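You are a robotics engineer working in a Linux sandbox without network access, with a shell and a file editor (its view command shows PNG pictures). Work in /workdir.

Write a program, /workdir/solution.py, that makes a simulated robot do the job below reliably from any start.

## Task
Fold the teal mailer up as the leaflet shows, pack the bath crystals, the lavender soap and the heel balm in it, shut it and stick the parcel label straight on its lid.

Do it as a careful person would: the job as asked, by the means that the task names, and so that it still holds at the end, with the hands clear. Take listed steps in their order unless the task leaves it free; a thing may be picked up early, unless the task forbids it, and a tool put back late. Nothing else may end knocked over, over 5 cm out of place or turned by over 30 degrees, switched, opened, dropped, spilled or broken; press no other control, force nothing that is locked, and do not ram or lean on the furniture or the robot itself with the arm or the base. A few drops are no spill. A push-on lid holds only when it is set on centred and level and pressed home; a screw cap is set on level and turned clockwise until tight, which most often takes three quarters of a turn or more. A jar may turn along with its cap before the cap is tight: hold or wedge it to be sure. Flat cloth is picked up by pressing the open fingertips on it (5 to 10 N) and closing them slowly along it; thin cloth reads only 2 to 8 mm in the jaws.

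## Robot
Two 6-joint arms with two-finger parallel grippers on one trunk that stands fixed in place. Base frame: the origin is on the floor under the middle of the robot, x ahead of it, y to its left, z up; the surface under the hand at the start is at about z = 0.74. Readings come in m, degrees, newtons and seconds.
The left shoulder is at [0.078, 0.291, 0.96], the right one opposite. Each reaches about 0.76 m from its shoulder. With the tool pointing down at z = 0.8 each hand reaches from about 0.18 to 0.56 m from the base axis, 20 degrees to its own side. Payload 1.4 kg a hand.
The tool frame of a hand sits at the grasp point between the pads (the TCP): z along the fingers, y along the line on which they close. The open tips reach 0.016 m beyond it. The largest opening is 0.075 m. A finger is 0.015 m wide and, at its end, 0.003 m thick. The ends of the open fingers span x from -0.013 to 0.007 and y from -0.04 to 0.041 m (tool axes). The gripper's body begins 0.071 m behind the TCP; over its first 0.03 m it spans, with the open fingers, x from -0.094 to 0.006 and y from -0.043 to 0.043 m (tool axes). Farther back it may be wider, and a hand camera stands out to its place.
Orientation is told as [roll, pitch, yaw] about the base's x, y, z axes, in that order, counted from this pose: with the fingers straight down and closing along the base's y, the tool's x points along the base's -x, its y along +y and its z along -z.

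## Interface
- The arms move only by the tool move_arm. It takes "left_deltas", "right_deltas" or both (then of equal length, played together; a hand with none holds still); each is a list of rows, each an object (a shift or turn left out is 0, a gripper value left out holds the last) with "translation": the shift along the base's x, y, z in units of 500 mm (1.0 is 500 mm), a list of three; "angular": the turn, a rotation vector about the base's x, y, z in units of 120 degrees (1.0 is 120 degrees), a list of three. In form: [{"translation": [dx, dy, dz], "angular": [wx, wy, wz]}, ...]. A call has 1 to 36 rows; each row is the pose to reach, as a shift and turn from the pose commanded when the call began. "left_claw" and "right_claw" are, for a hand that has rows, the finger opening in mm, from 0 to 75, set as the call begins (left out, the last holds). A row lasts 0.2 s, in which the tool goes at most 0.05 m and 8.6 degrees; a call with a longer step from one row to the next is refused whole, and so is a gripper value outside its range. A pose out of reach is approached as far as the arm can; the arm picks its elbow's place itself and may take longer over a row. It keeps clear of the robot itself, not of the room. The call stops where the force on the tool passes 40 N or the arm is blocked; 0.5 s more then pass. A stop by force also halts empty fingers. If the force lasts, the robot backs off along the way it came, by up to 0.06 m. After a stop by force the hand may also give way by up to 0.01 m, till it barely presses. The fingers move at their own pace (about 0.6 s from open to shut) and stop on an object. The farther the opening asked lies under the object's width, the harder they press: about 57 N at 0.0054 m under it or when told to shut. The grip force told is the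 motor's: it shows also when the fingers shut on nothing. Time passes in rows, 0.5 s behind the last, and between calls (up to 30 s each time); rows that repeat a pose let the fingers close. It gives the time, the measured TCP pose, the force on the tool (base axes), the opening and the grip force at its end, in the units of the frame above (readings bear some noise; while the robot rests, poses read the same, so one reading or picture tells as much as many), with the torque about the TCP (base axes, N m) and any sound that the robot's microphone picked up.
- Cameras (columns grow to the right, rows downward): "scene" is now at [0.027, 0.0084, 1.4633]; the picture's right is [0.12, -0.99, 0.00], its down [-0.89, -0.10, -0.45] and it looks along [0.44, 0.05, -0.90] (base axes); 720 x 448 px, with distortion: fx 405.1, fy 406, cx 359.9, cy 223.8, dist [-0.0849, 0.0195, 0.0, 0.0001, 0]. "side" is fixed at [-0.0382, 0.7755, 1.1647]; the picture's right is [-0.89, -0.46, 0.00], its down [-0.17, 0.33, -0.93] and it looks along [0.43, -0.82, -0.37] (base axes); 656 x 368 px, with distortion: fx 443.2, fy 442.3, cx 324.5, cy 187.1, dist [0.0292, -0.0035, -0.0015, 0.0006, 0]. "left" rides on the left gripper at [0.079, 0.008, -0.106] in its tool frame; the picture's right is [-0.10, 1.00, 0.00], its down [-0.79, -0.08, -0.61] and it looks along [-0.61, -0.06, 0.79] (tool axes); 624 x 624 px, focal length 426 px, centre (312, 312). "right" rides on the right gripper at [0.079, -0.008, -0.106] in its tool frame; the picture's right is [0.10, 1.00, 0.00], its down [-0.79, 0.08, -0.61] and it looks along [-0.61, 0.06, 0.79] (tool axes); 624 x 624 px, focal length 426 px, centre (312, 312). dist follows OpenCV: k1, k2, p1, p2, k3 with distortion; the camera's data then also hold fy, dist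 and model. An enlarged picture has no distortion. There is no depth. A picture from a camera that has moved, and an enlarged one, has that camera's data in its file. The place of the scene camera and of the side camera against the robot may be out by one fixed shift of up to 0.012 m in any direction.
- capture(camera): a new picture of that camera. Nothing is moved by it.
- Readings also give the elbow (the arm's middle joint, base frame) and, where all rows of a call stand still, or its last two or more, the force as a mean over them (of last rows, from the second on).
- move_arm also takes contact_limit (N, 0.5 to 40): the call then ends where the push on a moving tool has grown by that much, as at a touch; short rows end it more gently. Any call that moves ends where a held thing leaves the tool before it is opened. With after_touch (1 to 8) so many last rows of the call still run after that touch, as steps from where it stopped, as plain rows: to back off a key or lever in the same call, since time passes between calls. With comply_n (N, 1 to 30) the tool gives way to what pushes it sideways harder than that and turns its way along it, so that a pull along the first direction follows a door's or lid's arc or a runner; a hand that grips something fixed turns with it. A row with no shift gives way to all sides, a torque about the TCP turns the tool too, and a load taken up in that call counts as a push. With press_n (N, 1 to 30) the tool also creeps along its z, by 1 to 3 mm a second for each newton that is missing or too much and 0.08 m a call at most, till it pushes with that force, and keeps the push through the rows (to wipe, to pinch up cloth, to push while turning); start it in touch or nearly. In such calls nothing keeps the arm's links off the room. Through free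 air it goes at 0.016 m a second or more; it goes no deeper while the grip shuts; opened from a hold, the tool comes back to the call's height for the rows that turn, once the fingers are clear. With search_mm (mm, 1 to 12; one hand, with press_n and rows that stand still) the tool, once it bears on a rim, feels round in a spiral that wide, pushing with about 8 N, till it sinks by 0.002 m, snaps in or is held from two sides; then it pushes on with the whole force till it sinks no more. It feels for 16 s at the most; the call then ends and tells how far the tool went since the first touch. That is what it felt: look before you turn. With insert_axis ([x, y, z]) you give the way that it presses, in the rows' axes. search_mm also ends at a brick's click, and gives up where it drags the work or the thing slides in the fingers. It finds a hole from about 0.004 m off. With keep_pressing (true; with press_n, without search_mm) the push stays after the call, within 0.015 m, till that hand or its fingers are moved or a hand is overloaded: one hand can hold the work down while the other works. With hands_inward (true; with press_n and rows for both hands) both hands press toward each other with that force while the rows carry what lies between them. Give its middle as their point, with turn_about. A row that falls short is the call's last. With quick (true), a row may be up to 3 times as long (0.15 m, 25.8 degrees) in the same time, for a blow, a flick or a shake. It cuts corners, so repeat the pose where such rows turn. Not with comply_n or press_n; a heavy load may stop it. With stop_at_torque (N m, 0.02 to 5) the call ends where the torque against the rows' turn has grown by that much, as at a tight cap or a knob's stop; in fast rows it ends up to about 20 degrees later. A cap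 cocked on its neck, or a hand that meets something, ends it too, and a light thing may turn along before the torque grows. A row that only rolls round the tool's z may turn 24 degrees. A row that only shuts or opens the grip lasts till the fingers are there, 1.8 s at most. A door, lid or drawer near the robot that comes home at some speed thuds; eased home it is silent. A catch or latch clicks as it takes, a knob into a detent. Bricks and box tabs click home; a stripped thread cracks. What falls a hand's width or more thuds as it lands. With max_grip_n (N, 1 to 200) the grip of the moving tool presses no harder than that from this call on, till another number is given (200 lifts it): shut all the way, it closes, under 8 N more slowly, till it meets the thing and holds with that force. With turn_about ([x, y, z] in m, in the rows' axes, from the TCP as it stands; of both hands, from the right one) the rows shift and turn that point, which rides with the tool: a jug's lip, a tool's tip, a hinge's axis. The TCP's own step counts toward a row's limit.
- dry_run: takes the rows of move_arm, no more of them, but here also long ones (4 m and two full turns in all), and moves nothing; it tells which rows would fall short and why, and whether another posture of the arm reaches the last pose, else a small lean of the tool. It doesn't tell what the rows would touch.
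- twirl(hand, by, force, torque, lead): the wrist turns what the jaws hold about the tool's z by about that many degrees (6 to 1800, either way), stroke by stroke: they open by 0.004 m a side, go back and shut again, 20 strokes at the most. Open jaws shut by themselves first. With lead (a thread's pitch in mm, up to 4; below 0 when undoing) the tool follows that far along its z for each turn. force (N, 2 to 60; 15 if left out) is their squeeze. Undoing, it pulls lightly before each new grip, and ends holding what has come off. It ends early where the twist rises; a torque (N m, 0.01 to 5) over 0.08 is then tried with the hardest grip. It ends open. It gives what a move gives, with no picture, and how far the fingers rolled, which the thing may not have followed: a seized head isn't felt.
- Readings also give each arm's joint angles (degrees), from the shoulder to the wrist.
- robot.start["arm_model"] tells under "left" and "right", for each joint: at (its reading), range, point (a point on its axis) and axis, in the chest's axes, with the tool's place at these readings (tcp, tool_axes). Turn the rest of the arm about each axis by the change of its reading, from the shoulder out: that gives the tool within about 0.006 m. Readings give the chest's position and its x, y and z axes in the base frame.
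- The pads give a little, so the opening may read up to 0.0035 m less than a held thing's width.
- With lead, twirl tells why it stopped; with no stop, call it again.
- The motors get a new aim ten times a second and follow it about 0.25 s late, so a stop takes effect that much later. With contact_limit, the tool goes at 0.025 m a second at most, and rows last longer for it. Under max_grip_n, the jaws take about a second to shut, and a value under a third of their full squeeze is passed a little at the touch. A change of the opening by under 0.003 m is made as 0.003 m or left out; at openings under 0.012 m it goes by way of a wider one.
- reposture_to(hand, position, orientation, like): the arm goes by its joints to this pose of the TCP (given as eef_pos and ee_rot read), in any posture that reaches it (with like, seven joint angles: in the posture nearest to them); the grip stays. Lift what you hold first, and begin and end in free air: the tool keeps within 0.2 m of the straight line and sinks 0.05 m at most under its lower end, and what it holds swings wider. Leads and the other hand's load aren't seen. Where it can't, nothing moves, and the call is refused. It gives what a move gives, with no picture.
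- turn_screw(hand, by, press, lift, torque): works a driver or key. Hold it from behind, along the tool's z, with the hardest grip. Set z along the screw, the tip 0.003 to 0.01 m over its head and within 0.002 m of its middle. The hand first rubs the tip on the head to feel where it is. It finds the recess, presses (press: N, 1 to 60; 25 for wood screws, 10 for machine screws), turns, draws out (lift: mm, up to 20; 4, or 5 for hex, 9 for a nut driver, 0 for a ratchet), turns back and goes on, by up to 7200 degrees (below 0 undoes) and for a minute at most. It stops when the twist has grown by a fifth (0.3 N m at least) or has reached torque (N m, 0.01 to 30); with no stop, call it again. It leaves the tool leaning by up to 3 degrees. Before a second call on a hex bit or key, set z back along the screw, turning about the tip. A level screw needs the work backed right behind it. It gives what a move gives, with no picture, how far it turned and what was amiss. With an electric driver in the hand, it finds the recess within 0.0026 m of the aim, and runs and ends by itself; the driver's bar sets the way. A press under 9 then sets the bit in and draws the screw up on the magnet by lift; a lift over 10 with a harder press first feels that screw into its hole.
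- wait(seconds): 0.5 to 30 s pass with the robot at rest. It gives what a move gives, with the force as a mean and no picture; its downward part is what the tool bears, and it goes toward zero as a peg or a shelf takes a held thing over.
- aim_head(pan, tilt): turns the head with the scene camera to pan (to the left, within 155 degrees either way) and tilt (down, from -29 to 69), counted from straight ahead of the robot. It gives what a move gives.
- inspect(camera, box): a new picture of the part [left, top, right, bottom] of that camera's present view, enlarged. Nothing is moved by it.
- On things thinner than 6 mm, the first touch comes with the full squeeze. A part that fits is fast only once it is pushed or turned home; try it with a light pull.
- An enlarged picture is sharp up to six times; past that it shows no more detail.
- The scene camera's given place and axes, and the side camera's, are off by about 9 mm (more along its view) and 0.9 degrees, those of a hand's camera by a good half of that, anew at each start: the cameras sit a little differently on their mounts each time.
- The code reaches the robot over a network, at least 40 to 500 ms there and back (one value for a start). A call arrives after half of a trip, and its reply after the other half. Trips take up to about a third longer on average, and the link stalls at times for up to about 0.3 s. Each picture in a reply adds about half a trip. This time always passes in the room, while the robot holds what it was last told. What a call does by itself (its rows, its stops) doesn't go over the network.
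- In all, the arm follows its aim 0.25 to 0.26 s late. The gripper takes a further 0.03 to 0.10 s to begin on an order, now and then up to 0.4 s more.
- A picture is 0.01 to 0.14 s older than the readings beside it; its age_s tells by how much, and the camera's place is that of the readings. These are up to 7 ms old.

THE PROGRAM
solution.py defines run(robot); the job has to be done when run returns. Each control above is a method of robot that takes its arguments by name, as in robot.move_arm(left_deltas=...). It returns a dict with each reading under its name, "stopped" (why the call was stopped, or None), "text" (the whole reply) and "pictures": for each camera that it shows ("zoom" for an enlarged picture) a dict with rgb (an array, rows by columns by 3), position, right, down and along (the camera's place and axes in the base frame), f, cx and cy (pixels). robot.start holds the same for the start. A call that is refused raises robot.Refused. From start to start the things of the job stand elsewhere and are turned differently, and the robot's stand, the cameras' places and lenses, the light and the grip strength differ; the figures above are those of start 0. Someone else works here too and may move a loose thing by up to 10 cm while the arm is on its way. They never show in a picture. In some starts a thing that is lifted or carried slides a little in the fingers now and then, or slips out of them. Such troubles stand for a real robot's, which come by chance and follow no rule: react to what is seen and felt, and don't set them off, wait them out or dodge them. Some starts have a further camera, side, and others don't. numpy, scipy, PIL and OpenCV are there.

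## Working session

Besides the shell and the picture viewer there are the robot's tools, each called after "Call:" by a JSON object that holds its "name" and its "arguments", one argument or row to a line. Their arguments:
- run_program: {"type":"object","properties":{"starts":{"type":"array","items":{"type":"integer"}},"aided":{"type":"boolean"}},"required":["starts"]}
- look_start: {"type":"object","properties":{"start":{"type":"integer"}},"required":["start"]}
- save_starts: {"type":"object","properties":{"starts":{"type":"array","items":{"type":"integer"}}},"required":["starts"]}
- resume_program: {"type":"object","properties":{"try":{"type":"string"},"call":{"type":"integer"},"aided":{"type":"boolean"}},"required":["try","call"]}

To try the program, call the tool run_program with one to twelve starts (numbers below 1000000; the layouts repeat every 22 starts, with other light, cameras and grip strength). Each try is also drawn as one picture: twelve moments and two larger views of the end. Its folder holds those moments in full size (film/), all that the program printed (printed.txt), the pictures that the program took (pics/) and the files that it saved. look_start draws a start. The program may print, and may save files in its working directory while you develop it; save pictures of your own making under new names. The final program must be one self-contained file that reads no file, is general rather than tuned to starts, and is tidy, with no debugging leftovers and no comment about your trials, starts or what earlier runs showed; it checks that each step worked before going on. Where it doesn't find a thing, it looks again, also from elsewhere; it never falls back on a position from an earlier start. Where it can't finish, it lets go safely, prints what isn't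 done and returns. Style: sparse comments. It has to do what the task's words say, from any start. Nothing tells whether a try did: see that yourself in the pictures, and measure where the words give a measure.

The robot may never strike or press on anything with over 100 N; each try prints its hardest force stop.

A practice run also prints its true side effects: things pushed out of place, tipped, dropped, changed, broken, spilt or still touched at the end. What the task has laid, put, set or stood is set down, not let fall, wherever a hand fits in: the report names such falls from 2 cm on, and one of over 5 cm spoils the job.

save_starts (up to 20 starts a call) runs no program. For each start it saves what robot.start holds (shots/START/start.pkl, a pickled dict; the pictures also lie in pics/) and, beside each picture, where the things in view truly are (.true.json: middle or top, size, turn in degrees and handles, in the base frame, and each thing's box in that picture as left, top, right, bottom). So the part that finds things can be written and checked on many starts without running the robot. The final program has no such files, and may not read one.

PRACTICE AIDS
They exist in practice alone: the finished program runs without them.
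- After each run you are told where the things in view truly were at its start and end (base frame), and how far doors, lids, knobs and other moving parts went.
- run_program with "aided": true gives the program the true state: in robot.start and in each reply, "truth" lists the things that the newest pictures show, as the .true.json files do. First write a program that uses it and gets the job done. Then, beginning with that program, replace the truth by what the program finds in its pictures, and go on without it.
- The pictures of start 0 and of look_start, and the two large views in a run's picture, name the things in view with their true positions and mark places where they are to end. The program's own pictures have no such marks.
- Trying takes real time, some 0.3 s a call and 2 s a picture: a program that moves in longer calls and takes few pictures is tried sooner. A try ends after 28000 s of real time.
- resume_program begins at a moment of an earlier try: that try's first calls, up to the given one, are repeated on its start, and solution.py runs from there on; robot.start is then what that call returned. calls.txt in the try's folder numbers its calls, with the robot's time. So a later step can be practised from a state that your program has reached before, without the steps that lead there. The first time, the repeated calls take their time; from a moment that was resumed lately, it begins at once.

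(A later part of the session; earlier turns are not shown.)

Call:
{"name": "run_program", "arguments": {
  "starts": [212,213,214,215,216,217,218,219,220,221,222,223],
  "aided": false
}}

```text
start 212: the program ran to its end; ended at 1687 s after 821 calls; force stops 0; side effects: none; picture: runs/105_start212/film.png
truly, at the start (base frame, m): teal mailer middle [0.41, 0.072, 0.741], turned -103.0 degrees; bath crystals middle [0.462, 0.385, 0.748], turned -147.0 degrees; teal mailer inside top [0.414, 0.071, 0.743], turned -103.0 degrees; lavender soap middle [0.606, 0.334, 0.748], turned -55.0 degrees; heel balm middle [0.338, -0.334, 0.748], turned -79.0 degrees; parcel label middle [0.565, -0.228, 0.815], turned -118.0 degrees; teal mailer left front ear middle [0.351, 0.21, 0.741], turned to -0.0 degrees (shut 90.0, open 0.0); teal mailer left outer wall middle [0.439, 0.198, 0.741], turned to -0.0 degrees (shut 90.0, open 0.0); teal mailer left wall top middle [0.447, 0.232, 0.741], turned to 0.0 degrees (shut 90.0, open 0.0); teal mailer front wall middle [0.322, 0.092, 0.741], turned to 0.0 degrees (shut 90.0, open 0.0); teal mailer left inner wall middle [0.455, 0.266, 0.741], turned to 0.0 degrees (shut 90.0, open 0.0); teal mailer right front ear middle [0.296, -0.026, 0.741], turned to -0.0 degrees (shut 90.0, open 0.0); teal mailer left back ear middle [0.524, 0.169, 0.741], turned to 0.0 degrees (shut 90.0, open 0.0); teal mailer right outer wall middle [0.38, -0.055, 0.741], turned to -0.0 degrees (shut 90.0, open 0.0); teal mailer right wall top middle [0.372, -0.089, 0.741], turned to 0.0 degrees (shut 90.0, open 0.0); teal mailer right inner wall middle [0.365, -0.122, 0.741], turned to 0.0 degrees (shut 90.0, open 0.0)
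truly, at the end (base frame, m): teal mailer middle [0.378, -0.025, 0.741], turned -91.0 degrees; bath crystals middle [0.38, 0.014, 0.751], turned 179.0 degrees; teal mailer inside top [0.382, -0.025, 0.743], turned -91.0 degrees; lavender soap middle [0.377, -0.053, 0.751], turned -1.0 degrees; heel balm middle [0.388, 0.009, 0.767], turned -2.0 degrees; parcel label middle [0.383, -0.043, 0.805], turned -90.0 degrees; teal mailer right wall top middle [0.377, -0.121, 0.805], turned to 88.3 degrees (shut 90.0, open 0.0); teal mailer right front ear middle [0.344, -0.12, 0.772], turned to 89.5 degrees (shut 90.0, open 0.0); teal mailer right outer wall middle [0.377, -0.124, 0.773], turned to 89.6 degrees (shut 90.0, open 0.0); teal mailer right inner wall middle [0.377, -0.117, 0.774], turned to 91.0 degrees (shut 90.0, open 0.0); teal mailer left wall top middle [0.38, 0.07, 0.805], turned to 87.9 degrees (shut 90.0, open 0.0); teal mailer right lid wing middle [0.378, -0.11, 0.779], turned to 95.0 degrees (shut 90.0, open 0.0); teal mailer left front ear middle [0.347, 0.07, 0.772], turned to 89.5 degrees (shut 90.0, open 0.0); teal mailer right back ear middle [0.409, -0.121, 0.771], turned to 89.5 degrees (shut 90.0, open 0.0); teal mailer left outer wall middle [0.38, 0.073, 0.773], turned to 89.6 degrees (shut 90.0, open 0.0); teal mailer left inner wall middle [0.38, 0.066, 0.774], turned to 91.4 degrees (shut 90.0, open 0.0)
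truly, parts that move: teal mailer left front ear turns from 90 (shut) to 0 (open) degrees: -0 at the start, -19.3 to 151.8 on the way, 89.5 at the end; teal mailer left outer wall turns from 90 (shut) to 0 (open) degrees: -0 at the start, -0.3 to 90.4 on the way, 89.6 at the end; teal mailer left wall top turns from 90 (shut) to 0 (open) degrees: 0 at the start, 0 to 98.5 on the way, 87.9 at the end; teal mailer front wall turns from 90 (shut) to 0 (open) degrees: 0 at the start, 0 to 143.2 on the way, 89.4 at the end; teal mailer left inner wall turns from 90 (shut) to 0 (open) degrees: 0 at the start, 0 to 110.4 on the way, 91.4 at the end; teal mailer right front ear turns from 90 (shut) to 0 (open) degrees: -0 at the start, -19.3 to 151.3 on the way, 89.5 at the end; teal mailer left back ear turns from 90 (shut) to 0 (open) degrees: 0 at the start, 0 to 158.1 on the way, 89.5 at the end; teal mailer right outer wall turns from 90 (shut) to 0 (open) degrees: -0 at the start, -0.1 to 90.4 on the way, 89.6 at the end

start 213: the program ran to its end; ended at 1844 s after 888 calls; force stops 0; side effects: none; picture: runs/105_start213/film.png
truly, at the start (base frame, m): teal mailer middle [0.393, 0.082, 0.741], turned -95.0 degrees; bath crystals middle [0.651, 0.321, 0.748], turned -24.0 degrees; teal mailer inside top [0.397, 0.082, 0.743], turned -95.0 degrees; lavender soap middle [0.468, 0.389, 0.748], turned -75.0 degrees; heel balm middle [0.445, -0.248, 0.748], turned -52.0 degrees; parcel label middle [0.605, -0.317, 0.815], turned -65.0 degrees; teal mailer left front ear middle [0.314, 0.21, 0.741], turned to -0.0 degrees (shut 90.0, open 0.0); teal mailer left outer wall middle [0.404, 0.212, 0.741], turned to -0.0 degrees (shut 90.0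, open 0.0); teal mailer left wall top middle [0.407, 0.246, 0.741], turned to 0.0 degrees (shut 90.0, open 0.0); teal mailer left inner wall middle [0.41, 0.281, 0.741], turned to 0.0 degrees (shut 90.0, open 0.0); teal mailer front wall middle [0.303, 0.09, 0.741], turned to 0.0 degrees (shut 90.0, open 0.0); teal mailer left back ear middle [0.492, 0.195, 0.741], turned to 0.0 degrees (shut 90.0, open 0.0); teal mailer back wall middle [0.484, 0.075, 0.741], turned to -0.0 degrees (shut 90.0, open 0.0); teal mailer right front ear middle [0.294, -0.031, 0.741], turned to -0.0 degrees (shut 90.0, open 0.0); teal mailer left lid wing middle [0.582, 0.177, 0.741], turned to 0.0 degrees (shut 90.0, open 0.0); teal mailer right outer wall middle [0.382, -0.047, 0.741], turned to -0.0 degrees (shut 90.0, open 0.0)
truly, at the end (base frame, m): teal mailer middle [0.386, -0.005, 0.741], turned -89.0 degrees; bath crystals middle [0.383, 0.028, 0.751], turned 1.0 degrees; teal mailer inside top [0.39, -0.005, 0.743], turned -89.0 degrees; lavender soap middle [0.387, -0.039, 0.751], turned 1.0 degrees; heel balm middle [0.39, 0.026, 0.767], turned 2.0 degrees; parcel label middle [0.392, -0.021, 0.804], turned -88.0 degrees; teal mailer right wall top middle [0.388, -0.1, 0.805], turned to 89.7 degrees (shut 90.0, open 0.0); teal mailer right front ear middle [0.355, -0.101, 0.772], turned to 89.5 degrees (shut 90.0, open 0.0); teal mailer left wall top middle [0.384, 0.09, 0.805], turned to 88.8 degrees (shut 90.0, open 0.0); teal mailer right outer wall middle [0.389, -0.104, 0.773], turned to 89.6 degrees (shut 90.0, open 0.0); teal mailer left front ear middle [0.351, 0.089, 0.772], turned to 89.5 degrees (shut 90.0, open 0.0); teal mailer right inner wall middle [0.388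, -0.097, 0.774], turned to 89.6 degrees (shut 90.0, open 0.0); teal mailer right lid wing middle [0.389, -0.092, 0.779], turned to 91.7 degrees (shut 90.0, open 0.0); teal mailer left outer wall middle [0.384, 0.093, 0.773], turned to 89.6 degrees (shut 90.0, open 0.0); teal mailer right back ear middle [0.421, -0.1, 0.771], turned to 89.5 degrees (shut 90.0, open 0.0); teal mailer left inner wall middle [0.384, 0.086, 0.774], turned to 90.5 degrees (shut 90.0, open 0.0)
truly, parts that move: teal mailer left front ear turns from 90 (shut) to 0 (open) degrees: -0 at the start, -27.2 to 151.4 on the way, 89.5 at the end; teal mailer left outer wall turns from 90 (shut) to 0 (open) degrees: -0 at the start, -0.1 to 90.4 on the way, 89.6 at the end; teal mailer left wall top turns from 90 (shut) to 0 (open) degrees: 0 at the start, -0.1 to 98.6 on the way, 88.8 at the end; teal mailer left inner wall turns from 90 (shut) to 0 (open) degrees: 0 at the start, 0 to 109.6 on the way, 90.5 at the end; teal mailer front wall turns from 90 (shut) to 0 (open) degrees: 0 at the start, 0 to 146.1 on the way, 89.4 at the end; teal mailer left back ear turns from 90 (shut) to 0 (open) degrees: 0 at the start, 0 to 158 on the way, 89.5 at the end; teal mailer back wall turns from 90 (shut) to 0 (open) degrees: -0 at the start, -0 to 91.2 on the way, 90.8 at the end; teal mailer right front ear turns from 90 (shut) to 0 (open) degrees: -0 at the start, -27.2 to 152.3 on the way, 89.5 at the end

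start 214: the program ran to its end; ended at 1881 s after 879 calls; force stops 0; side effects: none; picture: runs/105_start214/film.png
truly, at the start (base frame, m): teal mailer middle [0.459, 0.049, 0.741], turned -107.0 degrees; bath crystals middle [0.663, 0.353, 0.748], turned 122.0 degrees; teal mailer inside top [0.462, 0.048, 0.743], turned -107.0 degrees; lavender soap middle [0.348, 0.304, 0.748], turned 152.0 degrees; heel balm middle [0.346, -0.333, 0.748], turned -159.0 degrees; parcel label middle [0.539, -0.324, 0.815], turned -81.0 degrees; teal mailer right front ear middle [0.338, -0.042, 0.741], turned to -0.0 degrees (shut 90.0, open 0.0); teal mailer left front ear middle [0.408, 0.19, 0.741], turned to -0.0 degrees (shut 90.0, open 0.0); teal mailer right inner wall middle [0.401, -0.142, 0.741], turned to 0.0 degrees (shut 90.0, open 0.0); teal mailer right wall top middle [0.411, -0.109, 0.741], turned to 0.0 degrees (shut 90.0, open 0.0); teal mailer right outer wall middle [0.421, -0.076, 0.741], turned to -0.0 degrees (shut 90.0, open 0.0); teal mailer front wall middle [0.372, 0.075, 0.741], turned to 0.0 degrees (shut 90.0, open 0.0); teal mailer left outer wall middle [0.496, 0.173, 0.741], turned to -0.0 degrees (shut 90.0, open 0.0); teal mailer left wall top middle [0.506, 0.207, 0.741], turned to 0.0 degrees (shut 90.0, open 0.0); teal mailer left inner wall middle [0.516, 0.24, 0.741], turned to 0.0 degrees (shut 90.0, open 0.0); teal mailer right back ear middle [0.509, -0.093, 0.741], turned to 0.0 degrees (shut 90.0, open 0.0)
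truly, at the end (base frame, m): teal mailer middle [0.391, 0.006, 0.741], turned -89.0 degrees; bath crystals middle [0.393, 0.04, 0.751], turned 180.0 degrees; teal mailer inside top [0.395, 0.006, 0.743], turned -89.0 degrees; lavender soap middle [0.396, -0.026, 0.751], turned -180.0 degrees; heel balm middle [0.401, 0.037, 0.767], turned -180.0 degrees; parcel label middle [0.393, -0.008, 0.804], turned -88.0 degrees; label feeder middle [0.572, -0.319, 0.777], turned -81.0 degrees; teal mailer right wall top middle [0.393, -0.089, 0.805], turned to 89.2 degrees (shut 90.0, open 0.0); teal mailer right front ear middle [0.36, -0.09, 0.772], turned to 89.5 degrees (shut 90.0, open 0.0); teal mailer left wall top middle [0.39, 0.101, 0.805], turned to 88.8 degrees (shut 90.0, open 0.0); teal mailer right outer wall middle [0.393, -0.093, 0.773], turned to 89.6 degrees (shut 90.0, open 0.0); teal mailer right inner wall middle [0.393, -0.086, 0.774], turned to 90.1 degrees (shut 90.0, open 0.0); teal mailer left front ear middle [0.357, 0.1, 0.772], turned to 89.5 degrees (shut 90.0, open 0.0); teal mailer right lid wing middle [0.393, -0.081, 0.779], turned to 90.1 degrees (shut 90.0, open 0.0); teal mailer left outer wall middle [0.39, 0.104, 0.773], turned to 89.6 degrees (shut 90.0, open 0.0); teal mailer right back ear middle [0.425, -0.089, 0.771], turned to 89.5 degrees (shut 90.0, open 0.0)
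truly, parts that move: teal mailer right front ear turns from 90 (shut) to 0 (open) degrees: -0 at the start, -20.7 to 151.5 on the way, 89.5 at the end; teal mailer left front ear turns from 90 (shut) to 0 (open) degrees: -0 at the start, -20.7 to 151.7 on the way, 89.5 at the end; teal mailer right inner wall turns from 90 (shut) to 0 (open) degrees: 0 at the start, 0 to 105.9 on the way, 90.1 at the end; teal mailer right wall top turns from 90 (shut) to 0 (open) degrees: 0 at the start, 0 to 99.3 on the way, 89.2 at the end; teal mailer right outer wall turns from 90 (shut) to 0 (open) degrees: -0 at the start, -0.1 to 90.4 on the way, 89.6 at the end; teal mailer front wall turns from 90 (shut) to 0 (open) degrees: 0 at the start, 0 to 143.8 on the way, 89.4 at the end; teal mailer left outer wall turns from 90 (shut) to 0 (open) degrees: -0 at the start, -0.1 to 90.4 on the way, 89.6 at the end; teal mailer left wall top turns from 90 (shut) to 0 (open) degrees: 0 at the start, 0 to 98.5 on the way, 88.8 at the end

start 215: the program ran to its end; ended at 1838 s after 931 calls; force stops 0; side effects: none; picture: runs/105_start215/film.png
truly, at the start (base frame, m): teal mailer middle [0.373, 0.116, 0.741], turned -100.0 degrees; bath crystals middle [0.596, 0.307, 0.748], turned 131.0 degrees; teal mailer inside top [0.376, 0.115, 0.743], turned -100.0 degrees; lavender soap middle [0.46, 0.4, 0.748], turned 144.0 degrees; heel balm middle [0.4, -0.212, 0.748], turned 107.0 degrees; parcel label middle [0.563, -0.302, 0.815], turned -52.0 degrees; teal mailer right front ear middle [0.264, 0.012, 0.741], turned to -0.0 degrees (shut 90.0, open 0.0); teal mailer right inner wall middle [0.338, -0.081, 0.741], turned to 0.0 degrees (shut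 90.0, open 0.0); teal mailer right wall top middle [0.344, -0.047, 0.741], turned to 0.0 degrees (shut 90.0, open 0.0); teal mailer right outer wall middle [0.35, -0.012, 0.741], turned to -0.0 degrees (shut 90.0, open 0.0); teal mailer right back ear middle [0.439, -0.019, 0.741], turned to 0.0 degrees (shut 90.0, open 0.0); teal mailer front wall middle [0.284, 0.131, 0.741], turned to 0.0 degrees (shut 90.0, open 0.0); teal mailer left inner wall middle [0.407, 0.312, 0.741], turned to 0.0 degrees (shut 90.0, open 0.0); teal mailer back wall middle [0.462, 0.1, 0.741], turned to -0.0 degrees (shut 90.0, open 0.0); teal mailer right lid wing middle [0.531, -0.024, 0.741], turned to 0.0 degrees (shut 90.0, open 0.0); teal mailer left wall top middle [0.401, 0.278, 0.741], turned to 0.0 degrees (shut 90.0, open 0.0)
truly, at the end (base frame, m): teal mailer middle [0.375, -0.024, 0.741], turned -92.0 degrees; bath crystals middle [0.379, 0.01, 0.751], turned 178.0 degrees; teal mailer inside top [0.379, -0.024, 0.743], turned -92.0 degrees; lavender soap middle [0.374, -0.056, 0.751], turned 177.0 degrees; heel balm middle [0.381, 0.007, 0.767], turned 179.0 degrees; parcel label middle [0.377, -0.042, 0.805], turned -93.0 degrees; teal mailer right wall top middle [0.371, -0.119, 0.805], turned to 89.3 degrees (shut 90.0, open 0.0); teal mailer left wall top middle [0.378, 0.071, 0.805], turned to 86.9 degrees (shut 90.0, open 0.0); teal mailer right front ear middle [0.338, -0.118, 0.772], turned to 89.5 degrees (shut 90.0, open 0.0); teal mailer left front ear middle [0.345, 0.072, 0.772], turned to 89.5 degrees (shut 90.0, open 0.0); teal mailer right outer wall middle [0.371, -0.122, 0.773], turned to 89.6 degrees (shut 90.0, open 0.0); teal mailer left outer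 wall middle [0.378, 0.074, 0.773], turned to 89.6 degrees (shut 90.0, open 0.0); teal mailer right inner wall middle [0.371, -0.115, 0.774], turned to 90.0 degrees (shut 90.0, open 0.0); teal mailer right lid wing middle [0.372, -0.109, 0.779], turned to 95.3 degrees (shut 90.0, open 0.0); teal mailer left inner wall middle [0.378, 0.067, 0.774], turned to 92.5 degrees (shut 90.0, open 0.0); teal mailer left lid wing middle [0.379, 0.063, 0.779], turned to 89.1 degrees (shut 90.0, open 0.0)
truly, parts that move: teal mailer right front ear turns from 90 (shut) to 0 (open) degrees: -0 at the start, -23.2 to 151 on the way, 89.5 at the end; teal mailer right inner wall turns from 90 (shut) to 0 (open) degrees: 0 at the start, 0 to 108.3 on the way, 90 at the end; teal mailer right wall top turns from 90 (shut) to 0 (open) degrees: 0 at the start, -0.1 to 99.4 on the way, 89.3 at the end; teal mailer right outer wall turns from 90 (shut) to 0 (open) degrees: -0 at the start, -0.1 to 90.4 on the way, 89.6 at the end; teal mailer right back ear turns from 90 (shut) to 0 (open) degrees: 0 at the start, 0 to 157.2 on the way, 89.5 at the end; teal mailer front wall turns from 90 (shut) to 0 (open) degrees: 0 at the start, 0 to 144.7 on the way, 89.4 at the end; teal mailer left inner wall turns from 90 (shut) to 0 (open) degrees: 0 at the start, 0 to 111.3 on the way, 92.5 at the end; teal mailer back wall turns from 90 (shut) to 0 (open) degrees: -0 at the start, -0 to 91.2 on the way, 90.8 at the end

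start 216: the program ran to its end; ended at 1969 s after 884 calls; force stops 0; side effects: none; picture: runs/105_start216/film.png
truly, at the start (base frame, m): teal mailer middle [0.428, 0.13, 0.741], turned -83.0 degrees; bath crystals middle [0.658, 0.394, 0.748], turned 46.0 degrees; teal mailer inside top [0.432, 0.13, 0.743], turned -83.0 degrees; lavender soap middle [0.404, 0.451, 0.748], turned -23.0 degrees; heel balm middle [0.339, -0.203, 0.748], turned 144.0 degrees; parcel label middle [0.581, -0.113, 0.815], turned -109.0 degrees; teal mailer left front ear middle [0.325, 0.24, 0.741], turned to -0.0 degrees (shut 90.0, open 0.0); teal mailer left wall top middle [0.409, 0.294, 0.741], turned to 0.0 degrees (shut 90.0, open 0.0); teal mailer left inner wall middle [0.405, 0.328, 0.741], turned to 0.0 degrees (shut 90.0, open 0.0); teal mailer left outer wall middle [0.413, 0.259, 0.741], turned to -0.0 degrees (shut 90.0, open 0.0); teal mailer front wall middle [0.339, 0.119, 0.741], turned to 0.0 degrees (shut 90.0, open 0.0); teal mailer left back ear middle [0.502, 0.261, 0.741], turned to 0.0 degrees (shut 90.0, open 0.0); teal mailer right front ear middle [0.354, -0.001, 0.741], turned to -0.0 degrees (shut 90.0, open 0.0); teal mailer right wall top middle [0.448, -0.034, 0.741], turned to 0.0 degrees (shut 90.0, open 0.0); teal mailer right outer wall middle [0.443, 0.001, 0.741], turned to -0.0 degrees (shut 90.0, open 0.0); teal mailer right inner wall middle [0.452, -0.068, 0.741], turned to 0.0 degrees (shut 90.0, open 0.0)
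truly, at the end (base frame, m): teal mailer middle [0.381, -0.011, 0.741], turned -91.0 degrees; bath crystals middle [0.38, 0.028, 0.751], turned 0.0 degrees; teal mailer inside top [0.385, -0.011, 0.743], turned -91.0 degrees; lavender soap middle [0.384, -0.04, 0.751], turned -1.0 degrees; heel balm middle [0.385, 0.025, 0.767], turned -179.0 degrees; parcel label middle [0.384, -0.024, 0.805], turned -92.0 degrees; teal mailer right wall top middle [0.379, -0.106, 0.805], turned to 89.8 degrees (shut 90.0, open 0.0); teal mailer right front ear middle [0.346, -0.106, 0.772], turned to 89.5 degrees (shut 90.0, open 0.0); teal mailer right outer wall middle [0.379, -0.11, 0.773], turned to 89.6 degrees (shut 90.0, open 0.0); teal mailer right inner wall middle [0.379, -0.103, 0.774], turned to 89.6 degrees (shut 90.0, open 0.0); teal mailer right lid wing middle [0.381, -0.096, 0.779], turned to 95.1 degrees (shut 90.0, open 0.0); teal mailer left wall top middle [0.382, 0.084, 0.805], turned to 86.5 degrees (shut 90.0, open 0.0); teal mailer right back ear middle [0.412, -0.107, 0.771], turned to 89.5 degrees (shut 90.0, open 0.0); teal mailer left front ear middle [0.349, 0.084, 0.772], turned to 89.5 degrees (shut 90.0, open 0.0); teal mailer left outer wall middle [0.382, 0.087, 0.773], turned to 89.6 degrees (shut 90.0, open 0.0); teal mailer left inner wall middle [0.382, 0.08, 0.774], turned to 92.8 degrees (shut 90.0, open 0.0)
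truly, parts that move: teal mailer left front ear turns from 90 (shut) to 0 (open) degrees: -0 at the start, -17.8 to 151.7 on the way, 89.5 at the end; teal mailer left wall top turns from 90 (shut) to 0 (open) degrees: 0 at the start, 0 to 91.3 on the way, 86.5 at the end; teal mailer left inner wall turns from 90 (shut) to 0 (open) degrees: 0 at the start, 0 to 110.7 on the way, 92.8 at the end; teal mailer left outer wall turns from 90 (shut) to 0 (open) degrees: -0 at the start, -0.1 to 90.4 on the way, 89.6 at the end; teal mailer front wall turns from 90 (shut) to 0 (open) degrees: 0 at the start, 0 to 142.7 on the way, 89.4 at the end; teal mailer left back ear turns from 90 (shut) to 0 (open) degrees: 0 at the start, 0 to 158.2 on the way, 89.5 at the end; teal mailer right front ear turns from 90 (shut) to 0 (open) degrees: -0 at the start, -17.8 to 151 on the way, 89.5 at the end; teal mailer right wall top turns from 90 (shut) to 0 (open) degrees: 0 at the start, 0 to 99.3 on the way, 89.8 at the end

start 217: the program ran to its end; ended at 1720 s after 836 calls; force stops 0; side effects: none; picture: runs/105_start217/film.png
truly, at the start (base frame, m): teal mailer middle [0.397, 0.082, 0.741], turned -83.0 degrees; bath crystals middle [0.613, 0.298, 0.748], turned 31.0 degrees; teal mailer inside top [0.401, 0.082, 0.743], turned -83.0 degrees; lavender soap middle [0.356, 0.384, 0.748], turned 139.0 degrees; heel balm middle [0.457, -0.302, 0.748], turned -37.0 degrees; parcel label middle [0.59, -0.223, 0.815], turned -98.0 degrees; teal mailer left front ear middle [0.292, 0.19, 0.741], turned to -0.0 degrees (shut 90.0, open 0.0); teal mailer front wall middle [0.307, 0.07, 0.741], turned to 0.0 degrees (shut 90.0, open 0.0); teal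 mailer left outer wall middle [0.38, 0.211, 0.741], turned to -0.0 degrees (shut 90.0, open 0.0); teal mailer left wall top middle [0.375, 0.245, 0.741], turned to 0.0 degrees (shut 90.0, open 0.0); teal mailer left inner wall middle [0.371, 0.279, 0.741], turned to 0.0 degrees (shut 90.0, open 0.0); teal mailer left back ear middle [0.469, 0.214, 0.741], turned to 0.0 degrees (shut 90.0, open 0.0); teal mailer back wall middle [0.486, 0.094, 0.741], turned to -0.0 degrees (shut 90.0, open 0.0); teal mailer right front ear middle [0.324, -0.05, 0.741], turned to -0.0 degrees (shut 90.0, open 0.0); teal mailer right outer wall middle [0.413, -0.047, 0.741], turned to -0.0 degrees (shut 90.0, open 0.0); teal mailer right wall top middle [0.418, -0.082, 0.741], turned to 0.0 degrees (shut 90.0, open 0.0)
truly, at the end (base frame, m): teal mailer middle [0.394, 0.007, 0.741], turned -85.0 degrees; bath crystals middle [0.393, 0.041, 0.751], turned 4.0 degrees; teal mailer inside top [0.398, 0.008, 0.743], turned -85.0 degrees; lavender soap middle [0.397, -0.027, 0.751], turned -176.0 degrees; heel balm middle [0.394, 0.037, 0.767], turned 5.0 degrees; parcel label middle [0.397, -0.012, 0.804], turned -84.0 degrees; teal mailer right wall top middle [0.401, -0.088, 0.805], turned to 89.4 degrees (shut 90.0, open 0.0); teal mailer left wall top middle [0.386, 0.102, 0.805], turned to 88.3 degrees (shut 90.0, open 0.0); teal mailer right front ear middle [0.368, -0.09, 0.772], turned to 89.5 degrees (shut 90.0, open 0.0); teal mailer left front ear middle [0.353, 0.1, 0.772], turned to 89.5 degrees (shut 90.0, open 0.0); teal mailer right outer wall middle [0.401, -0.091, 0.773], turned to 89.6 degrees (shut 90.0, open 0.0); teal mailer left outer wall middle [0.386, 0.106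, 0.773], turned to 89.6 degrees (shut 90.0, open 0.0); teal mailer right inner wall middle [0.401, -0.084, 0.774], turned to 90.0 degrees (shut 90.0, open 0.0); teal mailer right lid wing middle [0.401, -0.08, 0.779], turned to 89.1 degrees (shut 90.0, open 0.0); teal mailer left inner wall middle [0.386, 0.098, 0.774], turned to 91.1 degrees (shut 90.0, open 0.0); teal mailer left lid wing middle [0.388, 0.094, 0.779], turned to 91.3 degrees (shut 90.0, open 0.0)
truly, parts that move: teal mailer left front ear turns from 90 (shut) to 0 (open) degrees: -0 at the start, -22.2 to 151.5 on the way, 89.5 at the end; teal mailer front wall turns from 90 (shut) to 0 (open) degrees: 0 at the start, 0 to 144.3 on the way, 89.4 at the end; teal mailer left outer wall turns from 90 (shut) to 0 (open) degrees: -0 at the start, -0.1 to 90.4 on the way, 89.6 at the end; teal mailer left wall top turns from 90 (shut) to 0 (open) degrees: 0 at the start, 0 to 97.6 on the way, 88.3 at the end; teal mailer left inner wall turns from 90 (shut) to 0 (open) degrees: 0 at the start, 0 to 110.9 on the way, 91.1 at the end; teal mailer left back ear turns from 90 (shut) to 0 (open) degrees: 0 at the start, 0 to 159.4 on the way, 89.5 at the end; teal mailer back wall turns from 90 (shut) to 0 (open) degrees: -0 at the start, -0 to 91.2 on the way, 90.8 at the end; teal mailer right front ear turns from 90 (shut) to 0 (open) degrees: -0 at the start, -22.2 to 152.1 on the way, 89.5 at the end

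start 218: the program ran to its end; ended at 2014 s after 1145 calls; force stops 2, the hardest at 42 N; side effects: none; picture: runs/105_start218/film.png
truly, at the start (base frame, m): teal mailer middle [0.412, 0.071, 0.741], turned -123.0 degrees; bath crystals middle [0.606, 0.345, 0.748], turned 164.0 degrees; teal mailer inside top [0.415, 0.069, 0.743], turned -123.0 degrees; lavender soap middle [0.678, 0.17, 0.748], turned -97.0 degrees; heel balm middle [0.373, -0.465, 0.748], turned 151.0 degrees; parcel label middle [0.547, -0.294, 0.815], turned -100.0 degrees; teal mailer left front ear middle [0.404, 0.222, 0.741], turned to -0.0 degrees (shut 90.0, open 0.0); label feeder middle [0.58, -0.299, 0.777], turned -100.0 degrees; teal mailer left inner wall middle [0.521, 0.238, 0.741], turned to 0.0 degrees (shut 90.0, open 0.0); teal mailer left wall top middle [0.502, 0.209, 0.741], turned to 0.0 degrees (shut 90.0, open 0.0); teal mailer front wall middle [0.336, 0.121, 0.741], turned to 0.0 degrees (shut 90.0, open 0.0); teal mailer left outer wall middle [0.483, 0.18, 0.741], turned to -0.0 degrees (shut 90.0, open 0.0); teal mailer right inner wall middle [0.302, -0.095, 0.741], turned to 0.0 degrees (shut 90.0, open 0.0); teal mailer right wall top middle [0.321, -0.066, 0.741], turned to 0.0 degrees (shut 90.0, open 0.0)
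truly, at the end (base frame, m): teal mailer middle [0.387, 0.003, 0.741], turned -89.0 degrees; bath crystals middle [0.387, 0.035, 0.751], turned -179.0 degrees; teal mailer inside top [0.391, 0.003, 0.743], turned -89.0 degrees; lavender soap middle [0.711, 0.218, 0.748], turned -98.0 degrees; heel balm middle [0.373, -0.465, 0.748], turned 151.0 degrees; parcel label middle [0.547, -0.294, 0.815], turned -100.0 degrees; teal mailer right lid wing middle [0.45, -0.106, 0.863], turned to 0.6 degrees (shut 90.0, open 0.0); label feeder middle [0.58, -0.299, 0.777], turned -100.0 degrees; teal mailer left lid wing middle [0.447, 0.115, 0.863], turned to -0.9 degrees (shut 90.0, open 0.0); teal mailer right wall top middle [0.389, -0.092, 0.805], turned to 90.1 degrees (shut 90.0, open 0.0); teal mailer left wall top middle [0.386, 0.099, 0.805], turned to 86.7 degrees (shut 90.0, open 0.0); teal mailer right front ear middle [0.356, -0.092, 0.772], turned to 89.5 degrees (shut 90.0, open 0.0); teal mailer right outer wall middle [0.389, -0.095, 0.773], turned to 89.6 degrees (shut 90.0, open 0.0); teal mailer left front ear middle [0.353, 0.098, 0.772], turned to 89.5 degrees (shut 90.0, open 0.0); teal mailer left outer wall middle [0.386, 0.102, 0.773], turned to 89.6 degrees (shut 90.0, open 0.0); teal mailer right inner wall middle [0.389, -0.088, 0.774], turned to 89.2 degrees (shut 90.0, open 0.0)
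truly, parts that move: teal mailer left front ear turns from 90 (shut) to 0 (open) degrees: -0 at the start, -21.1 to 151.5 on the way, 89.5 at the end; teal mailer left inner wall turns from 90 (shut) to 0 (open) degrees: 0 at the start, 0 to 132.7 on the way, 92.7 at the end; teal mailer left wall top turns from 90 (shut) to 0 (open) degrees: 0 at the start, 0 to 90.4 on the way, 86.7 at the end; teal mailer front wall turns from 90 (shut) to 0 (open) degrees: 0 at the start, 0 to 143.9 on the way, 89.4 at the end; teal mailer left outer wall turns from 90 (shut) to 0 (open) degrees: -0 at the start, -0.1 to 92 on the way, 89.6 at the end; teal mailer right inner wall turns from 90 (shut) to 0 (open) degrees: 0 at the start, 0 to 110.7 on the way, 89.2 at the end; teal mailer right wall top turns from 90 (shut) to 0 (open) degrees: 0 at the start, 0 to 98.9 on the way, 90.1 at the end; teal mailer right back ear turns from 90 (shut) to 0 (open) degrees: 0 at the start, 0 to 161.3 on the way, 89.5 at the end
Stopped: the lavender soap is not in the mailer. Not done: pack the cartons, shut the lid, stick the label on.

start 219: the program ran to its end; ended at 1919 s after 808 calls; force stops 0; side effects: none; picture: runs/105_start219/film.png
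truly, at the start (base frame, m): teal mailer middle [0.451, 0.093, 0.741], turned -83.0 degrees; bath crystals middle [0.58, 0.342, 0.748], turned -99.0 degrees; teal mailer inside top [0.455, 0.094, 0.743], turned -83.0 degrees; lavender soap middle [0.405, 0.404, 0.748], turned -126.0 degrees; heel balm middle [0.532, -0.215, 0.748], turned 133.0 degrees; parcel label middle [0.643, -0.226, 0.815], turned -63.0 degrees; teal mailer left front ear middle [0.348, 0.203, 0.741], turned to -0.0 degrees (shut 90.0, open 0.0); teal mailer left outer wall middle [0.435, 0.222, 0.741], turned to -0.0 degrees (shut 90.0, open 0.0); teal mailer left wall top middle [0.431, 0.257, 0.741], turned to 0.0 degrees (shut 90.0, open 0.0); teal mailer front wall middle [0.361, 0.082, 0.741], turned to 0.0 degrees (shut 90.0, open 0.0); teal mailer left inner wall middle [0.427, 0.291, 0.741], turned to 0.0 degrees (shut 90.0, open 0.0); teal mailer left back ear middle [0.525, 0.224, 0.741], turned to 0.0 degrees (shut 90.0, open 0.0); teal mailer back wall middle [0.541, 0.104, 0.741], turned to -0.0 degrees (shut 90.0, open 0.0); teal mailer right front ear middle [0.377, -0.038, 0.741], turned to -0.0 degrees (shut 90.0, open 0.0); teal mailer right outer wall middle [0.466, -0.036, 0.741], turned to -0.0 degrees (shut 90.0, open 0.0); teal mailer left lid wing middle [0.616, 0.224, 0.741], turned to 0.0 degrees (shut 90.0, open 0.0)
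truly, at the end (base frame, m): teal mailer middle [0.403, -0.001, 0.741], turned -88.0 degrees; bath crystals middle [0.403, 0.032, 0.751], turned -178.0 degrees; teal mailer inside top [0.407, -0.001, 0.743], turned -88.0 degrees; lavender soap middle [0.403, -0.035, 0.751], turned -178.0 degrees; heel balm middle [0.406, 0.029, 0.767], turned -178.0 degrees; parcel label middle [0.408, -0.016, 0.805], turned -88.0 degrees; teal mailer right wall top middle [0.406, -0.096, 0.805], turned to 90.1 degrees (shut 90.0, open 0.0); teal mailer right front ear middle [0.373, -0.097, 0.772], turned to 89.5 degrees (shut 90.0, open 0.0); teal mailer left wall top middle [0.401, 0.094, 0.805], turned to 88.7 degrees (shut 90.0, open 0.0); teal mailer right outer wall middle [0.406, -0.099, 0.773], turned to 89.6 degrees (shut 90.0, open 0.0); teal mailer left front ear middle [0.368, 0.093, 0.772], turned to 89.5 degrees (shut 90.0, open 0.0); teal mailer right inner wall middle [0.406, -0.092, 0.774], turned to 89.3 degrees (shut 90.0, open 0.0); teal mailer right lid wing middle [0.407, -0.087, 0.779], turned to 91.1 degrees (shut 90.0, open 0.0); teal mailer left outer wall middle [0.401, 0.098, 0.773], turned to 89.6 degrees (shut 90.0, open 0.0); teal mailer right back ear middle [0.438, -0.095, 0.771], turned to 89.5 degrees (shut 90.0, open 0.0); teal mailer left inner wall middle [0.401, 0.09, 0.774], turned to 90.6 degrees (shut 90.0, open 0.0)
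truly, parts that move: teal mailer left front ear turns from 90 (shut) to 0 (open) degrees: -0 at the start, -20.7 to 151.8 on the way, 89.5 at the end; teal mailer left outer wall turns from 90 (shut) to 0 (open) degrees: -0 at the start, -0.1 to 90.4 on the way, 89.6 at the end; teal mailer left wall top turns from 90 (shut) to 0 (open) degrees: 0 at the start, 0 to 98.7 on the way, 88.7 at the end; teal mailer front wall turns from 90 (shut) to 0 (open) degrees: 0 at the start, 0 to 143.8 on the way, 89.4 at the end; teal mailer left inner wall turns from 90 (shut) to 0 (open) degrees: 0 at the start, 0 to 103.3 on the way, 90.6 at the end; teal mailer left back ear turns from 90 (shut) to 0 (open) degrees: 0 at the start, 0 to 159.3 on the way, 89.5 at the end; teal mailer back wall turns from 90 (shut) to 0 (open) degrees: -0 at the start, -0 to 91.2 on the way, 90.8 at the end; teal mailer right front ear turns from 90 (shut) to 0 (open) degrees: -0 at the start, -20.7 to 151.4 on the way, 89.5 at the end

start 220: the program ran to its end; ended at 1875 s after 917 calls; force stops 1, the hardest at 40 N; side effects: none; picture: runs/105_start220/film.png
truly, at the start (base frame, m): teal mailer middle [0.346, 0.034, 0.741], turned -94.0 degrees; bath crystals middle [0.48, 0.276, 0.748], turned -140.0 degrees; teal mailer inside top [0.349, 0.034, 0.743], turned -94.0 degrees; lavender soap middle [0.408, 0.399, 0.748], turned 60.0 degrees; heel balm middle [0.299, -0.25, 0.748], turned -10.0 degrees; parcel label middle [0.506, -0.309, 0.815], turned -117.0 degrees; teal mailer left outer wall middle [0.353, 0.164, 0.741], turned to -0.0 degrees (shut 90.0, open 0.0); teal mailer left wall top middle [0.356, 0.199, 0.741], turned to 0.0 degrees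 (shut 90.0, open 0.0); teal mailer left inner wall middle [0.358, 0.233, 0.741], turned to 0.0 degrees (shut 90.0, open 0.0); teal mailer left back ear middle [0.442, 0.15, 0.741], turned to 0.0 degrees (shut 90.0, open 0.0); teal mailer left front ear middle [0.264, 0.16, 0.741], turned to -0.0 degrees (shut 90.0, open 0.0); teal mailer right outer wall middle [0.338, -0.096, 0.741], turned to -0.0 degrees (shut 90.0, open 0.0); teal mailer right wall top middle [0.335, -0.131, 0.741], turned to 0.0 degrees (shut 90.0, open 0.0); teal mailer right inner wall middle [0.333, -0.165, 0.741], turned to 0.0 degrees (shut 90.0, open 0.0); teal mailer right front ear middle [0.249, -0.081, 0.741], turned to -0.0 degrees (shut 90.0, open 0.0); teal mailer right back ear middle [0.427, -0.092, 0.741], turned to 0.0 degrees (shut 90.0, open 0.0)
truly, at the end (base frame, m): teal mailer middle [0.383, -0.01, 0.741], turned -92.0 degrees; bath crystals middle [0.387, 0.021, 0.751], turned 177.0 degrees; teal mailer inside top [0.387, -0.01, 0.743], turned -92.0 degrees; lavender soap middle [0.384, -0.042, 0.751], turned -2.0 degrees; heel balm middle [0.385, 0.019, 0.767], turned -2.0 degrees; parcel label middle [0.387, -0.027, 0.805], turned -91.0 degrees; label feeder middle [0.536, -0.324, 0.777], turned -117.0 degrees; teal mailer right wall top middle [0.379, -0.105, 0.805], turned to 89.3 degrees (shut 90.0, open 0.0); teal mailer right front ear middle [0.346, -0.104, 0.772], turned to 89.5 degrees (shut 90.0, open 0.0); teal mailer right outer wall middle [0.379, -0.109, 0.773], turned to 89.6 degrees (shut 90.0, open 0.0); teal mailer left wall top middle [0.386, 0.085, 0.805], turned to 86.8 degrees (shut 90.0, open 0.0); teal mailer right inner wall middle [0.38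, -0.102, 0.774], turned to 90.0 degrees (shut 90.0, open 0.0); teal mailer right lid wing middle [0.381, -0.098, 0.779], turned to 89.1 degrees (shut 90.0, open 0.0); teal mailer left front ear middle [0.353, 0.086, 0.772], turned to 89.5 degrees (shut 90.0, open 0.0); teal mailer left outer wall middle [0.386, 0.088, 0.773], turned to 89.6 degrees (shut 90.0, open 0.0); teal mailer right back ear middle [0.412, -0.106, 0.771], turned to 89.5 degrees (shut 90.0, open 0.0)
truly, parts that move: teal mailer left outer wall turns from 90 (shut) to 0 (open) degrees: -0 at the start, -0.1 to 90.4 on the way, 89.6 at the end; teal mailer left wall top turns from 90 (shut) to 0 (open) degrees: 0 at the start, 0 to 98.5 on the way, 86.8 at the end; teal mailer left inner wall turns from 90 (shut) to 0 (open) degrees: 0 at the start, 0 to 111.6 on the way, 92.5 at the end; teal mailer left back ear turns from 90 (shut) to 0 (open) degrees: 0 at the start, 0 to 160.3 on the way, 89.5 at the end; teal mailer left front ear turns from 90 (shut) to 0 (open) degrees: -0 at the start, -24.2 to 152.1 on the way, 89.5 at the end; teal mailer right outer wall turns from 90 (shut) to 0 (open) degrees: -0 at the start, -0.1 to 90.4 on the way, 89.6 at the end; teal mailer right wall top turns from 90 (shut) to 0 (open) degrees: 0 at the start, 0 to 99.2 on the way, 89.3 at the end; teal mailer right inner wall turns from 90 (shut) to 0 (open) degrees: 0 at the start, 0 to 106.3 on the way, 90 at the end

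start 221: the program ran to its end; ended at 1784 s after 907 calls; force stops 1, the hardest at 40 N; side effects: none; picture: runs/105_start221/film.png
truly, at the start (base frame, m): teal mailer middle [0.469, -0.024, 0.742], turned -88.0 degrees; bath crystals middle [0.651, 0.196, 0.748], turned 172.0 degrees; teal mailer inside top [0.473, -0.024, 0.743], turned -88.0 degrees; lavender soap middle [0.399, 0.313, 0.748], turned 39.0 degrees; heel balm middle [0.417, -0.327, 0.748], turned 36.0 degrees; parcel label middle [0.643, -0.303, 0.815], turned -100.0 degrees; teal mailer left front ear middle [0.376, 0.093, 0.742], turned to -0.0 degrees (shut 90.0, open 0.0); teal mailer right front ear middle [0.385, -0.149, 0.742], turned to -0.0 degrees (shut 90.0, open 0.0); teal mailer front wall middle [0.379, -0.028, 0.742], turned to 0.0 degrees (shut 90.0, open 0.0); teal mailer left outer wall middle [0.465, 0.105, 0.742], turned to -0.0 degrees (shut 90.0, open 0.0); teal mailer left wall top middle [0.463, 0.14, 0.742], turned to 0.0 degrees (shut 90.0, open 0.0); teal mailer right outer wall middle [0.474, -0.154, 0.741], turned to -0.0 degrees (shut 90.0, open 0.0); teal mailer left inner wall middle [0.462, 0.175, 0.741], turned to 0.0 degrees (shut 90.0, open 0.0); teal mailer right wall top middle [0.475, -0.189, 0.741], turned to 0.0 degrees (shut 90.0, open 0.0); teal mailer right inner wall middle [0.477, -0.223, 0.741], turned to 0.0 degrees (shut 90.0, open 0.0); teal mailer left back ear middle [0.554, 0.1, 0.742], turned to 0.0 degrees (shut 90.0, open 0.0)
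truly, at the end (base frame, m): teal mailer middle [0.383, 0.011, 0.741], turned -89.0 degrees; bath crystals middle [0.384, 0.044, 0.751], turned -178.0 degrees; teal mailer inside top [0.387, 0.011, 0.743], turned -89.0 degrees; lavender soap middle [0.386, -0.026, 0.751], turned 1.0 degrees; heel balm middle [0.386, 0.041, 0.767], turned 2.0 degrees; parcel label middle [0.389, -0.009, 0.805], turned -89.0 degrees; teal mailer right wall top middle [0.384, -0.084, 0.805], turned to 88.9 degrees (shut 90.0, open 0.0); teal mailer left wall top middle [0.382, 0.106, 0.805], turned to 86.5 degrees (shut 90.0, open 0.0); teal mailer right front ear middle [0.351, -0.085, 0.772], turned to 89.5 degrees (shut 90.0, open 0.0); teal mailer left front ear middle [0.349, 0.105, 0.772], turned to 89.5 degrees (shut 90.0, open 0.0); teal mailer right outer wall middle [0.385, -0.088, 0.773], turned to 89.6 degrees (shut 90.0, open 0.0); teal mailer left outer wall middle [0.382, 0.109, 0.773], turned to 89.6 degrees (shut 90.0, open 0.0); teal mailer right inner wall middle [0.384, -0.081, 0.774], turned to 90.4 degrees (shut 90.0, open 0.0); teal mailer right lid wing middle [0.385, -0.075, 0.779], turned to 92.6 degrees (shut 90.0, open 0.0); teal mailer left inner wall middle [0.382, 0.102, 0.774], turned to 92.8 degrees (shut 90.0, open 0.0); teal mailer left lid wing middle [0.383, 0.098, 0.779], turned to 89.1 degrees (shut 90.0, open 0.0)
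truly, parts that move: teal mailer left front ear turns from 90 (shut) to 0 (open) degrees: -0 at the start, -21.3 to 151.9 on the way, 89.5 at the end; teal mailer right front ear turns from 90 (shut) to 0 (open) degrees: -0 at the start, -21.3 to 151.3 on the way, 89.5 at the end; teal mailer front wall turns from 90 (shut) to 0 (open) degrees: 0 at the start, 0 to 144 on the way, 89.4 at the end; teal mailer left outer wall turns from 90 (shut) to 0 (open) degrees: -0 at the start, -0.1 to 90.4 on the way, 89.6 at the end; teal mailer left wall top turns from 90 (shut) to 0 (open) degrees: 0 at the start, 0 to 98.8 on the way, 86.5 at the end; teal mailer right outer wall turns from 90 (shut) to 0 (open) degrees: -0 at the start, -0.1 to 90.4 on the way, 89.6 at the end; teal mailer left inner wall turns from 90 (shut) to 0 (open) degrees: 0 at the start, 0 to 109.3 on the way, 92.8 at the end; teal mailer right wall top turns from 90 (shut) to 0 (open) degrees: 0 at the start, 0 to 99.3 on the way, 88.9 at the end

start 222: the program ran to its end; ended at 1715 s after 828 calls; force stops 0; side effects: none; picture: runs/105_start222/film.png
truly, at the start (base frame, m): teal mailer middle [0.46, -0.075, 0.741], turned -110.0 degrees; bath crystals middle [0.606, 0.224, 0.748], turned -6.0 degrees; teal mailer inside top [0.463, -0.077, 0.743], turned -110.0 degrees; lavender soap middle [0.464, 0.207, 0.748], turned 101.0 degrees; heel balm middle [0.33, -0.368, 0.748], turned -67.0 degrees; parcel label middle [0.554, -0.35, 0.815], turned -91.0 degrees; teal mailer right front ear middle [0.335, -0.16, 0.741], turned to -0.0 degrees (shut 90.0, open 0.0); teal mailer right outer wall middle [0.416, -0.198, 0.741], turned to -0.0 degrees (shut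 90.0, open 0.0); teal mailer right wall top middle [0.404, -0.231, 0.741], turned to 0.0 degrees (shut 90.0, open 0.0); teal mailer right inner wall middle [0.393, -0.263, 0.741], turned to 0.0 degrees (shut 90.0, open 0.0); teal mailer front wall middle [0.375, -0.045, 0.741], turned to 0.0 degrees (shut 90.0, open 0.0); teal mailer right back ear middle [0.503, -0.219, 0.741], turned to 0.0 degrees (shut 90.0, open 0.0); teal mailer left front ear middle [0.416, 0.069, 0.741], turned to -0.0 degrees (shut 90.0, open 0.0); teal mailer back wall middle [0.545, -0.106, 0.741], turned to -0.0 degrees (shut 90.0, open 0.0); teal mailer right lid wing middle [0.592, -0.24, 0.741], turned to 0.0 degrees (shut 90.0, open 0.0); label feeder middle [0.587, -0.35, 0.777], turned -91.0 degrees
truly, at the end (base frame, m): teal mailer middle [0.386, -0.004, 0.741], turned -89.0 degrees; bath crystals middle [0.388, 0.027, 0.751], turned 0.0 degrees; teal mailer inside top [0.39, -0.004, 0.743], turned -89.0 degrees; lavender soap middle [0.389, -0.04, 0.751], turned -179.0 degrees; heel balm middle [0.388, 0.025, 0.767], turned 1.0 degrees; parcel label middle [0.391, -0.022, 0.805], turned -89.0 degrees; label feeder middle [0.587, -0.35, 0.777], turned -91.0 degrees; teal mailer right wall top middle [0.387, -0.099, 0.805], turned to 89.1 degrees (shut 90.0, open 0.0); teal mailer right front ear middle [0.354, -0.099, 0.772], turned to 89.5 degrees (shut 90.0, open 0.0); teal mailer left wall top middle [0.385, 0.092, 0.805], turned to 87.9 degrees (shut 90.0, open 0.0); teal mailer right outer wall middle [0.387, -0.102, 0.773], turned to 89.6 degrees (shut 90.0, open 0.0); teal mailer right inner wall middle [0.387, -0.095, 0.774], turned to 90.3 degrees (shut 90.0, open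 0.0); teal mailer left front ear middle [0.352, 0.091, 0.772], turned to 89.5 degrees (shut 90.0, open 0.0); teal mailer right lid wing middle [0.388, -0.09, 0.779], turned to 92.3 degrees (shut 90.0, open 0.0); teal mailer left outer wall middle [0.385, 0.095, 0.773], turned to 89.6 degrees (shut 90.0, open 0.0); teal mailer right back ear middle [0.42, -0.098, 0.771], turned to 89.5 degrees (shut 90.0, open 0.0)
truly, parts that move: teal mailer right front ear turns from 90 (shut) to 0 (open) degrees: -0 at the start, -23.4 to 151.5 on the way, 89.5 at the end; teal mailer right outer wall turns from 90 (shut) to 0 (open) degrees: -0 at the start, -0.1 to 90.4 on the way, 89.6 at the end; teal mailer right wall top turns from 90 (shut) to 0 (open) degrees: 0 at the start, 0 to 99.4 on the way, 89.1 at the end; teal mailer right inner wall turns from 90 (shut) to 0 (open) degrees: 0 at the start, 0 to 104.7 on the way, 90.3 at the end; teal mailer front wall turns from 90 (shut) to 0 (open) degrees: 0 at the start, 0 to 144.8 on the way, 89.4 at the end; teal mailer right back ear turns from 90 (shut) to 0 (open) degrees: 0 at the start, 0 to 158.8 on the way, 89.5 at the end; teal mailer left front ear turns from 90 (shut) to 0 (open) degrees: -0 at the start, -23.4 to 151.4 on the way, 89.5 at the end; teal mailer back wall turns from 90 (shut) to 0 (open) degrees: -0 at the start, -0 to 91.2 on the way, 90.8 at the end

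start 223: the program ran to its end; ended at 1889 s after 863 calls; force stops 0; side effects: none; picture: runs/105_start223/film.png
truly, at the start (base frame, m): teal mailer middle [0.436, 0.048, 0.741], turned -120.0 degrees; bath crystals middle [0.625, 0.349, 0.748], turned -175.0 degrees; teal mailer inside top [0.44, 0.046, 0.743], turned -120.0 degrees; lavender soap middle [0.386, 0.401, 0.748], turned 61.0 degrees; heel balm middle [0.376, -0.28, 0.748], turned 94.0 degrees; parcel label middle [0.518, -0.328, 0.815], turned -87.0 degrees; teal mailer right wall top middle [0.353, -0.094, 0.741], turned to 0.0 degrees (shut 90.0, open 0.0); teal mailer right inner wall middle [0.336, -0.123, 0.741], turned to 0.0 degrees (shut 90.0, open 0.0); teal mailer right outer wall middle [0.371, -0.064, 0.741], turned to -0.0 degrees (shut 90.0, open 0.0); teal mailer right front ear middle [0.298, -0.011, 0.741], turned to -0.0 degrees (shut 90.0, open 0.0); teal mailer right back ear middle [0.452, -0.101, 0.741], turned to 0.0 degrees (shut 90.0, open 0.0); teal mailer front wall middle [0.359, 0.094, 0.741], turned to 0.0 degrees (shut 90.0, open 0.0); teal mailer left front ear middle [0.421, 0.198, 0.741], turned to -0.0 degrees (shut 90.0, open 0.0); teal mailer back wall middle [0.515, 0.003, 0.741], turned to -0.0 degrees (shut 90.0, open 0.0); teal mailer right lid wing middle [0.536, -0.138, 0.741], turned to 0.0 degrees (shut 90.0, open 0.0); teal mailer left outer wall middle [0.502, 0.161, 0.741], turned to -0.0 degrees (shut 90.0, open 0.0)
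truly, at the end (base frame, m): teal mailer middle [0.389, -0.005, 0.741], turned -91.0 degrees; bath crystals middle [0.394, 0.031, 0.751], turned 178.0 degrees; teal mailer inside top [0.393, -0.005, 0.743], turned -91.0 degrees; lavender soap middle [0.395, -0.038, 0.751], turned -2.0 degrees; heel balm middle [0.394, 0.026, 0.767], turned 0.0 degrees; parcel label middle [0.39, -0.02, 0.804], turned -90.0 degrees; label feeder middle [0.551, -0.327, 0.777], turned -87.0 degrees; teal mailer right wall top middle [0.387, -0.1, 0.805], turned to 88.8 degrees (shut 90.0, open 0.0); teal mailer right front ear middle [0.354, -0.1, 0.772], turned to 89.5 degrees (shut 90.0, open 0.0); teal mailer left wall top middle [0.391, 0.09, 0.805], turned to 88.7 degrees (shut 90.0, open 0.0); teal mailer right outer wall middle [0.387, -0.104, 0.773], turned to 89.6 degrees (shut 90.0, open 0.0); teal mailer left front ear middle [0.358, 0.09, 0.772], turned to 89.5 degrees (shut 90.0, open 0.0); teal mailer right inner wall middle [0.387, -0.097, 0.774], turned to 90.5 degrees (shut 90.0, open 0.0); teal mailer right lid wing middle [0.388, -0.092, 0.779], turned to 90.3 degrees (shut 90.0, open 0.0); teal mailer left outer wall middle [0.391, 0.093, 0.773], turned to 89.6 degrees (shut 90.0, open 0.0); teal mailer right back ear middle [0.42, -0.101, 0.771], turned to 89.5 degrees (shut 90.0, open 0.0)
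truly, parts that move: teal mailer right wall top turns from 90 (shut) to 0 (open) degrees: 0 at the start, 0 to 99.3 on the way, 88.8 at the end; teal mailer right inner wall turns from 90 (shut) to 0 (open) degrees: 0 at the start, 0 to 109.8 on the way, 90.5 at the end; teal mailer right outer wall turns from 90 (shut) to 0 (open) degrees: -0 at the start, -0.1 to 90.4 on the way, 89.6 at the end; teal mailer right front ear turns from 90 (shut) to 0 (open) degrees: -0 at the start, -26.2 to 152 on the way, 89.5 at the end; teal mailer right back ear turns from 90 (shut) to 0 (open) degrees: 0 at the start, 0 to 154.9 on the way, 89.5 at the end; teal mailer front wall turns from 90 (shut) to 0 (open) degrees: 0 at the start, 0 to 145.8 on the way, 89.4 at the end; teal mailer left front ear turns from 90 (shut) to 0 (open) degrees: -0 at the start, -26.2 to 151.7 on the way, 89.5 at the end; teal mailer back wall turns from 90 (shut) to 0 (open) degrees: -0 at the start, -0 to 91.2 on the way, 90.8 at the end
```

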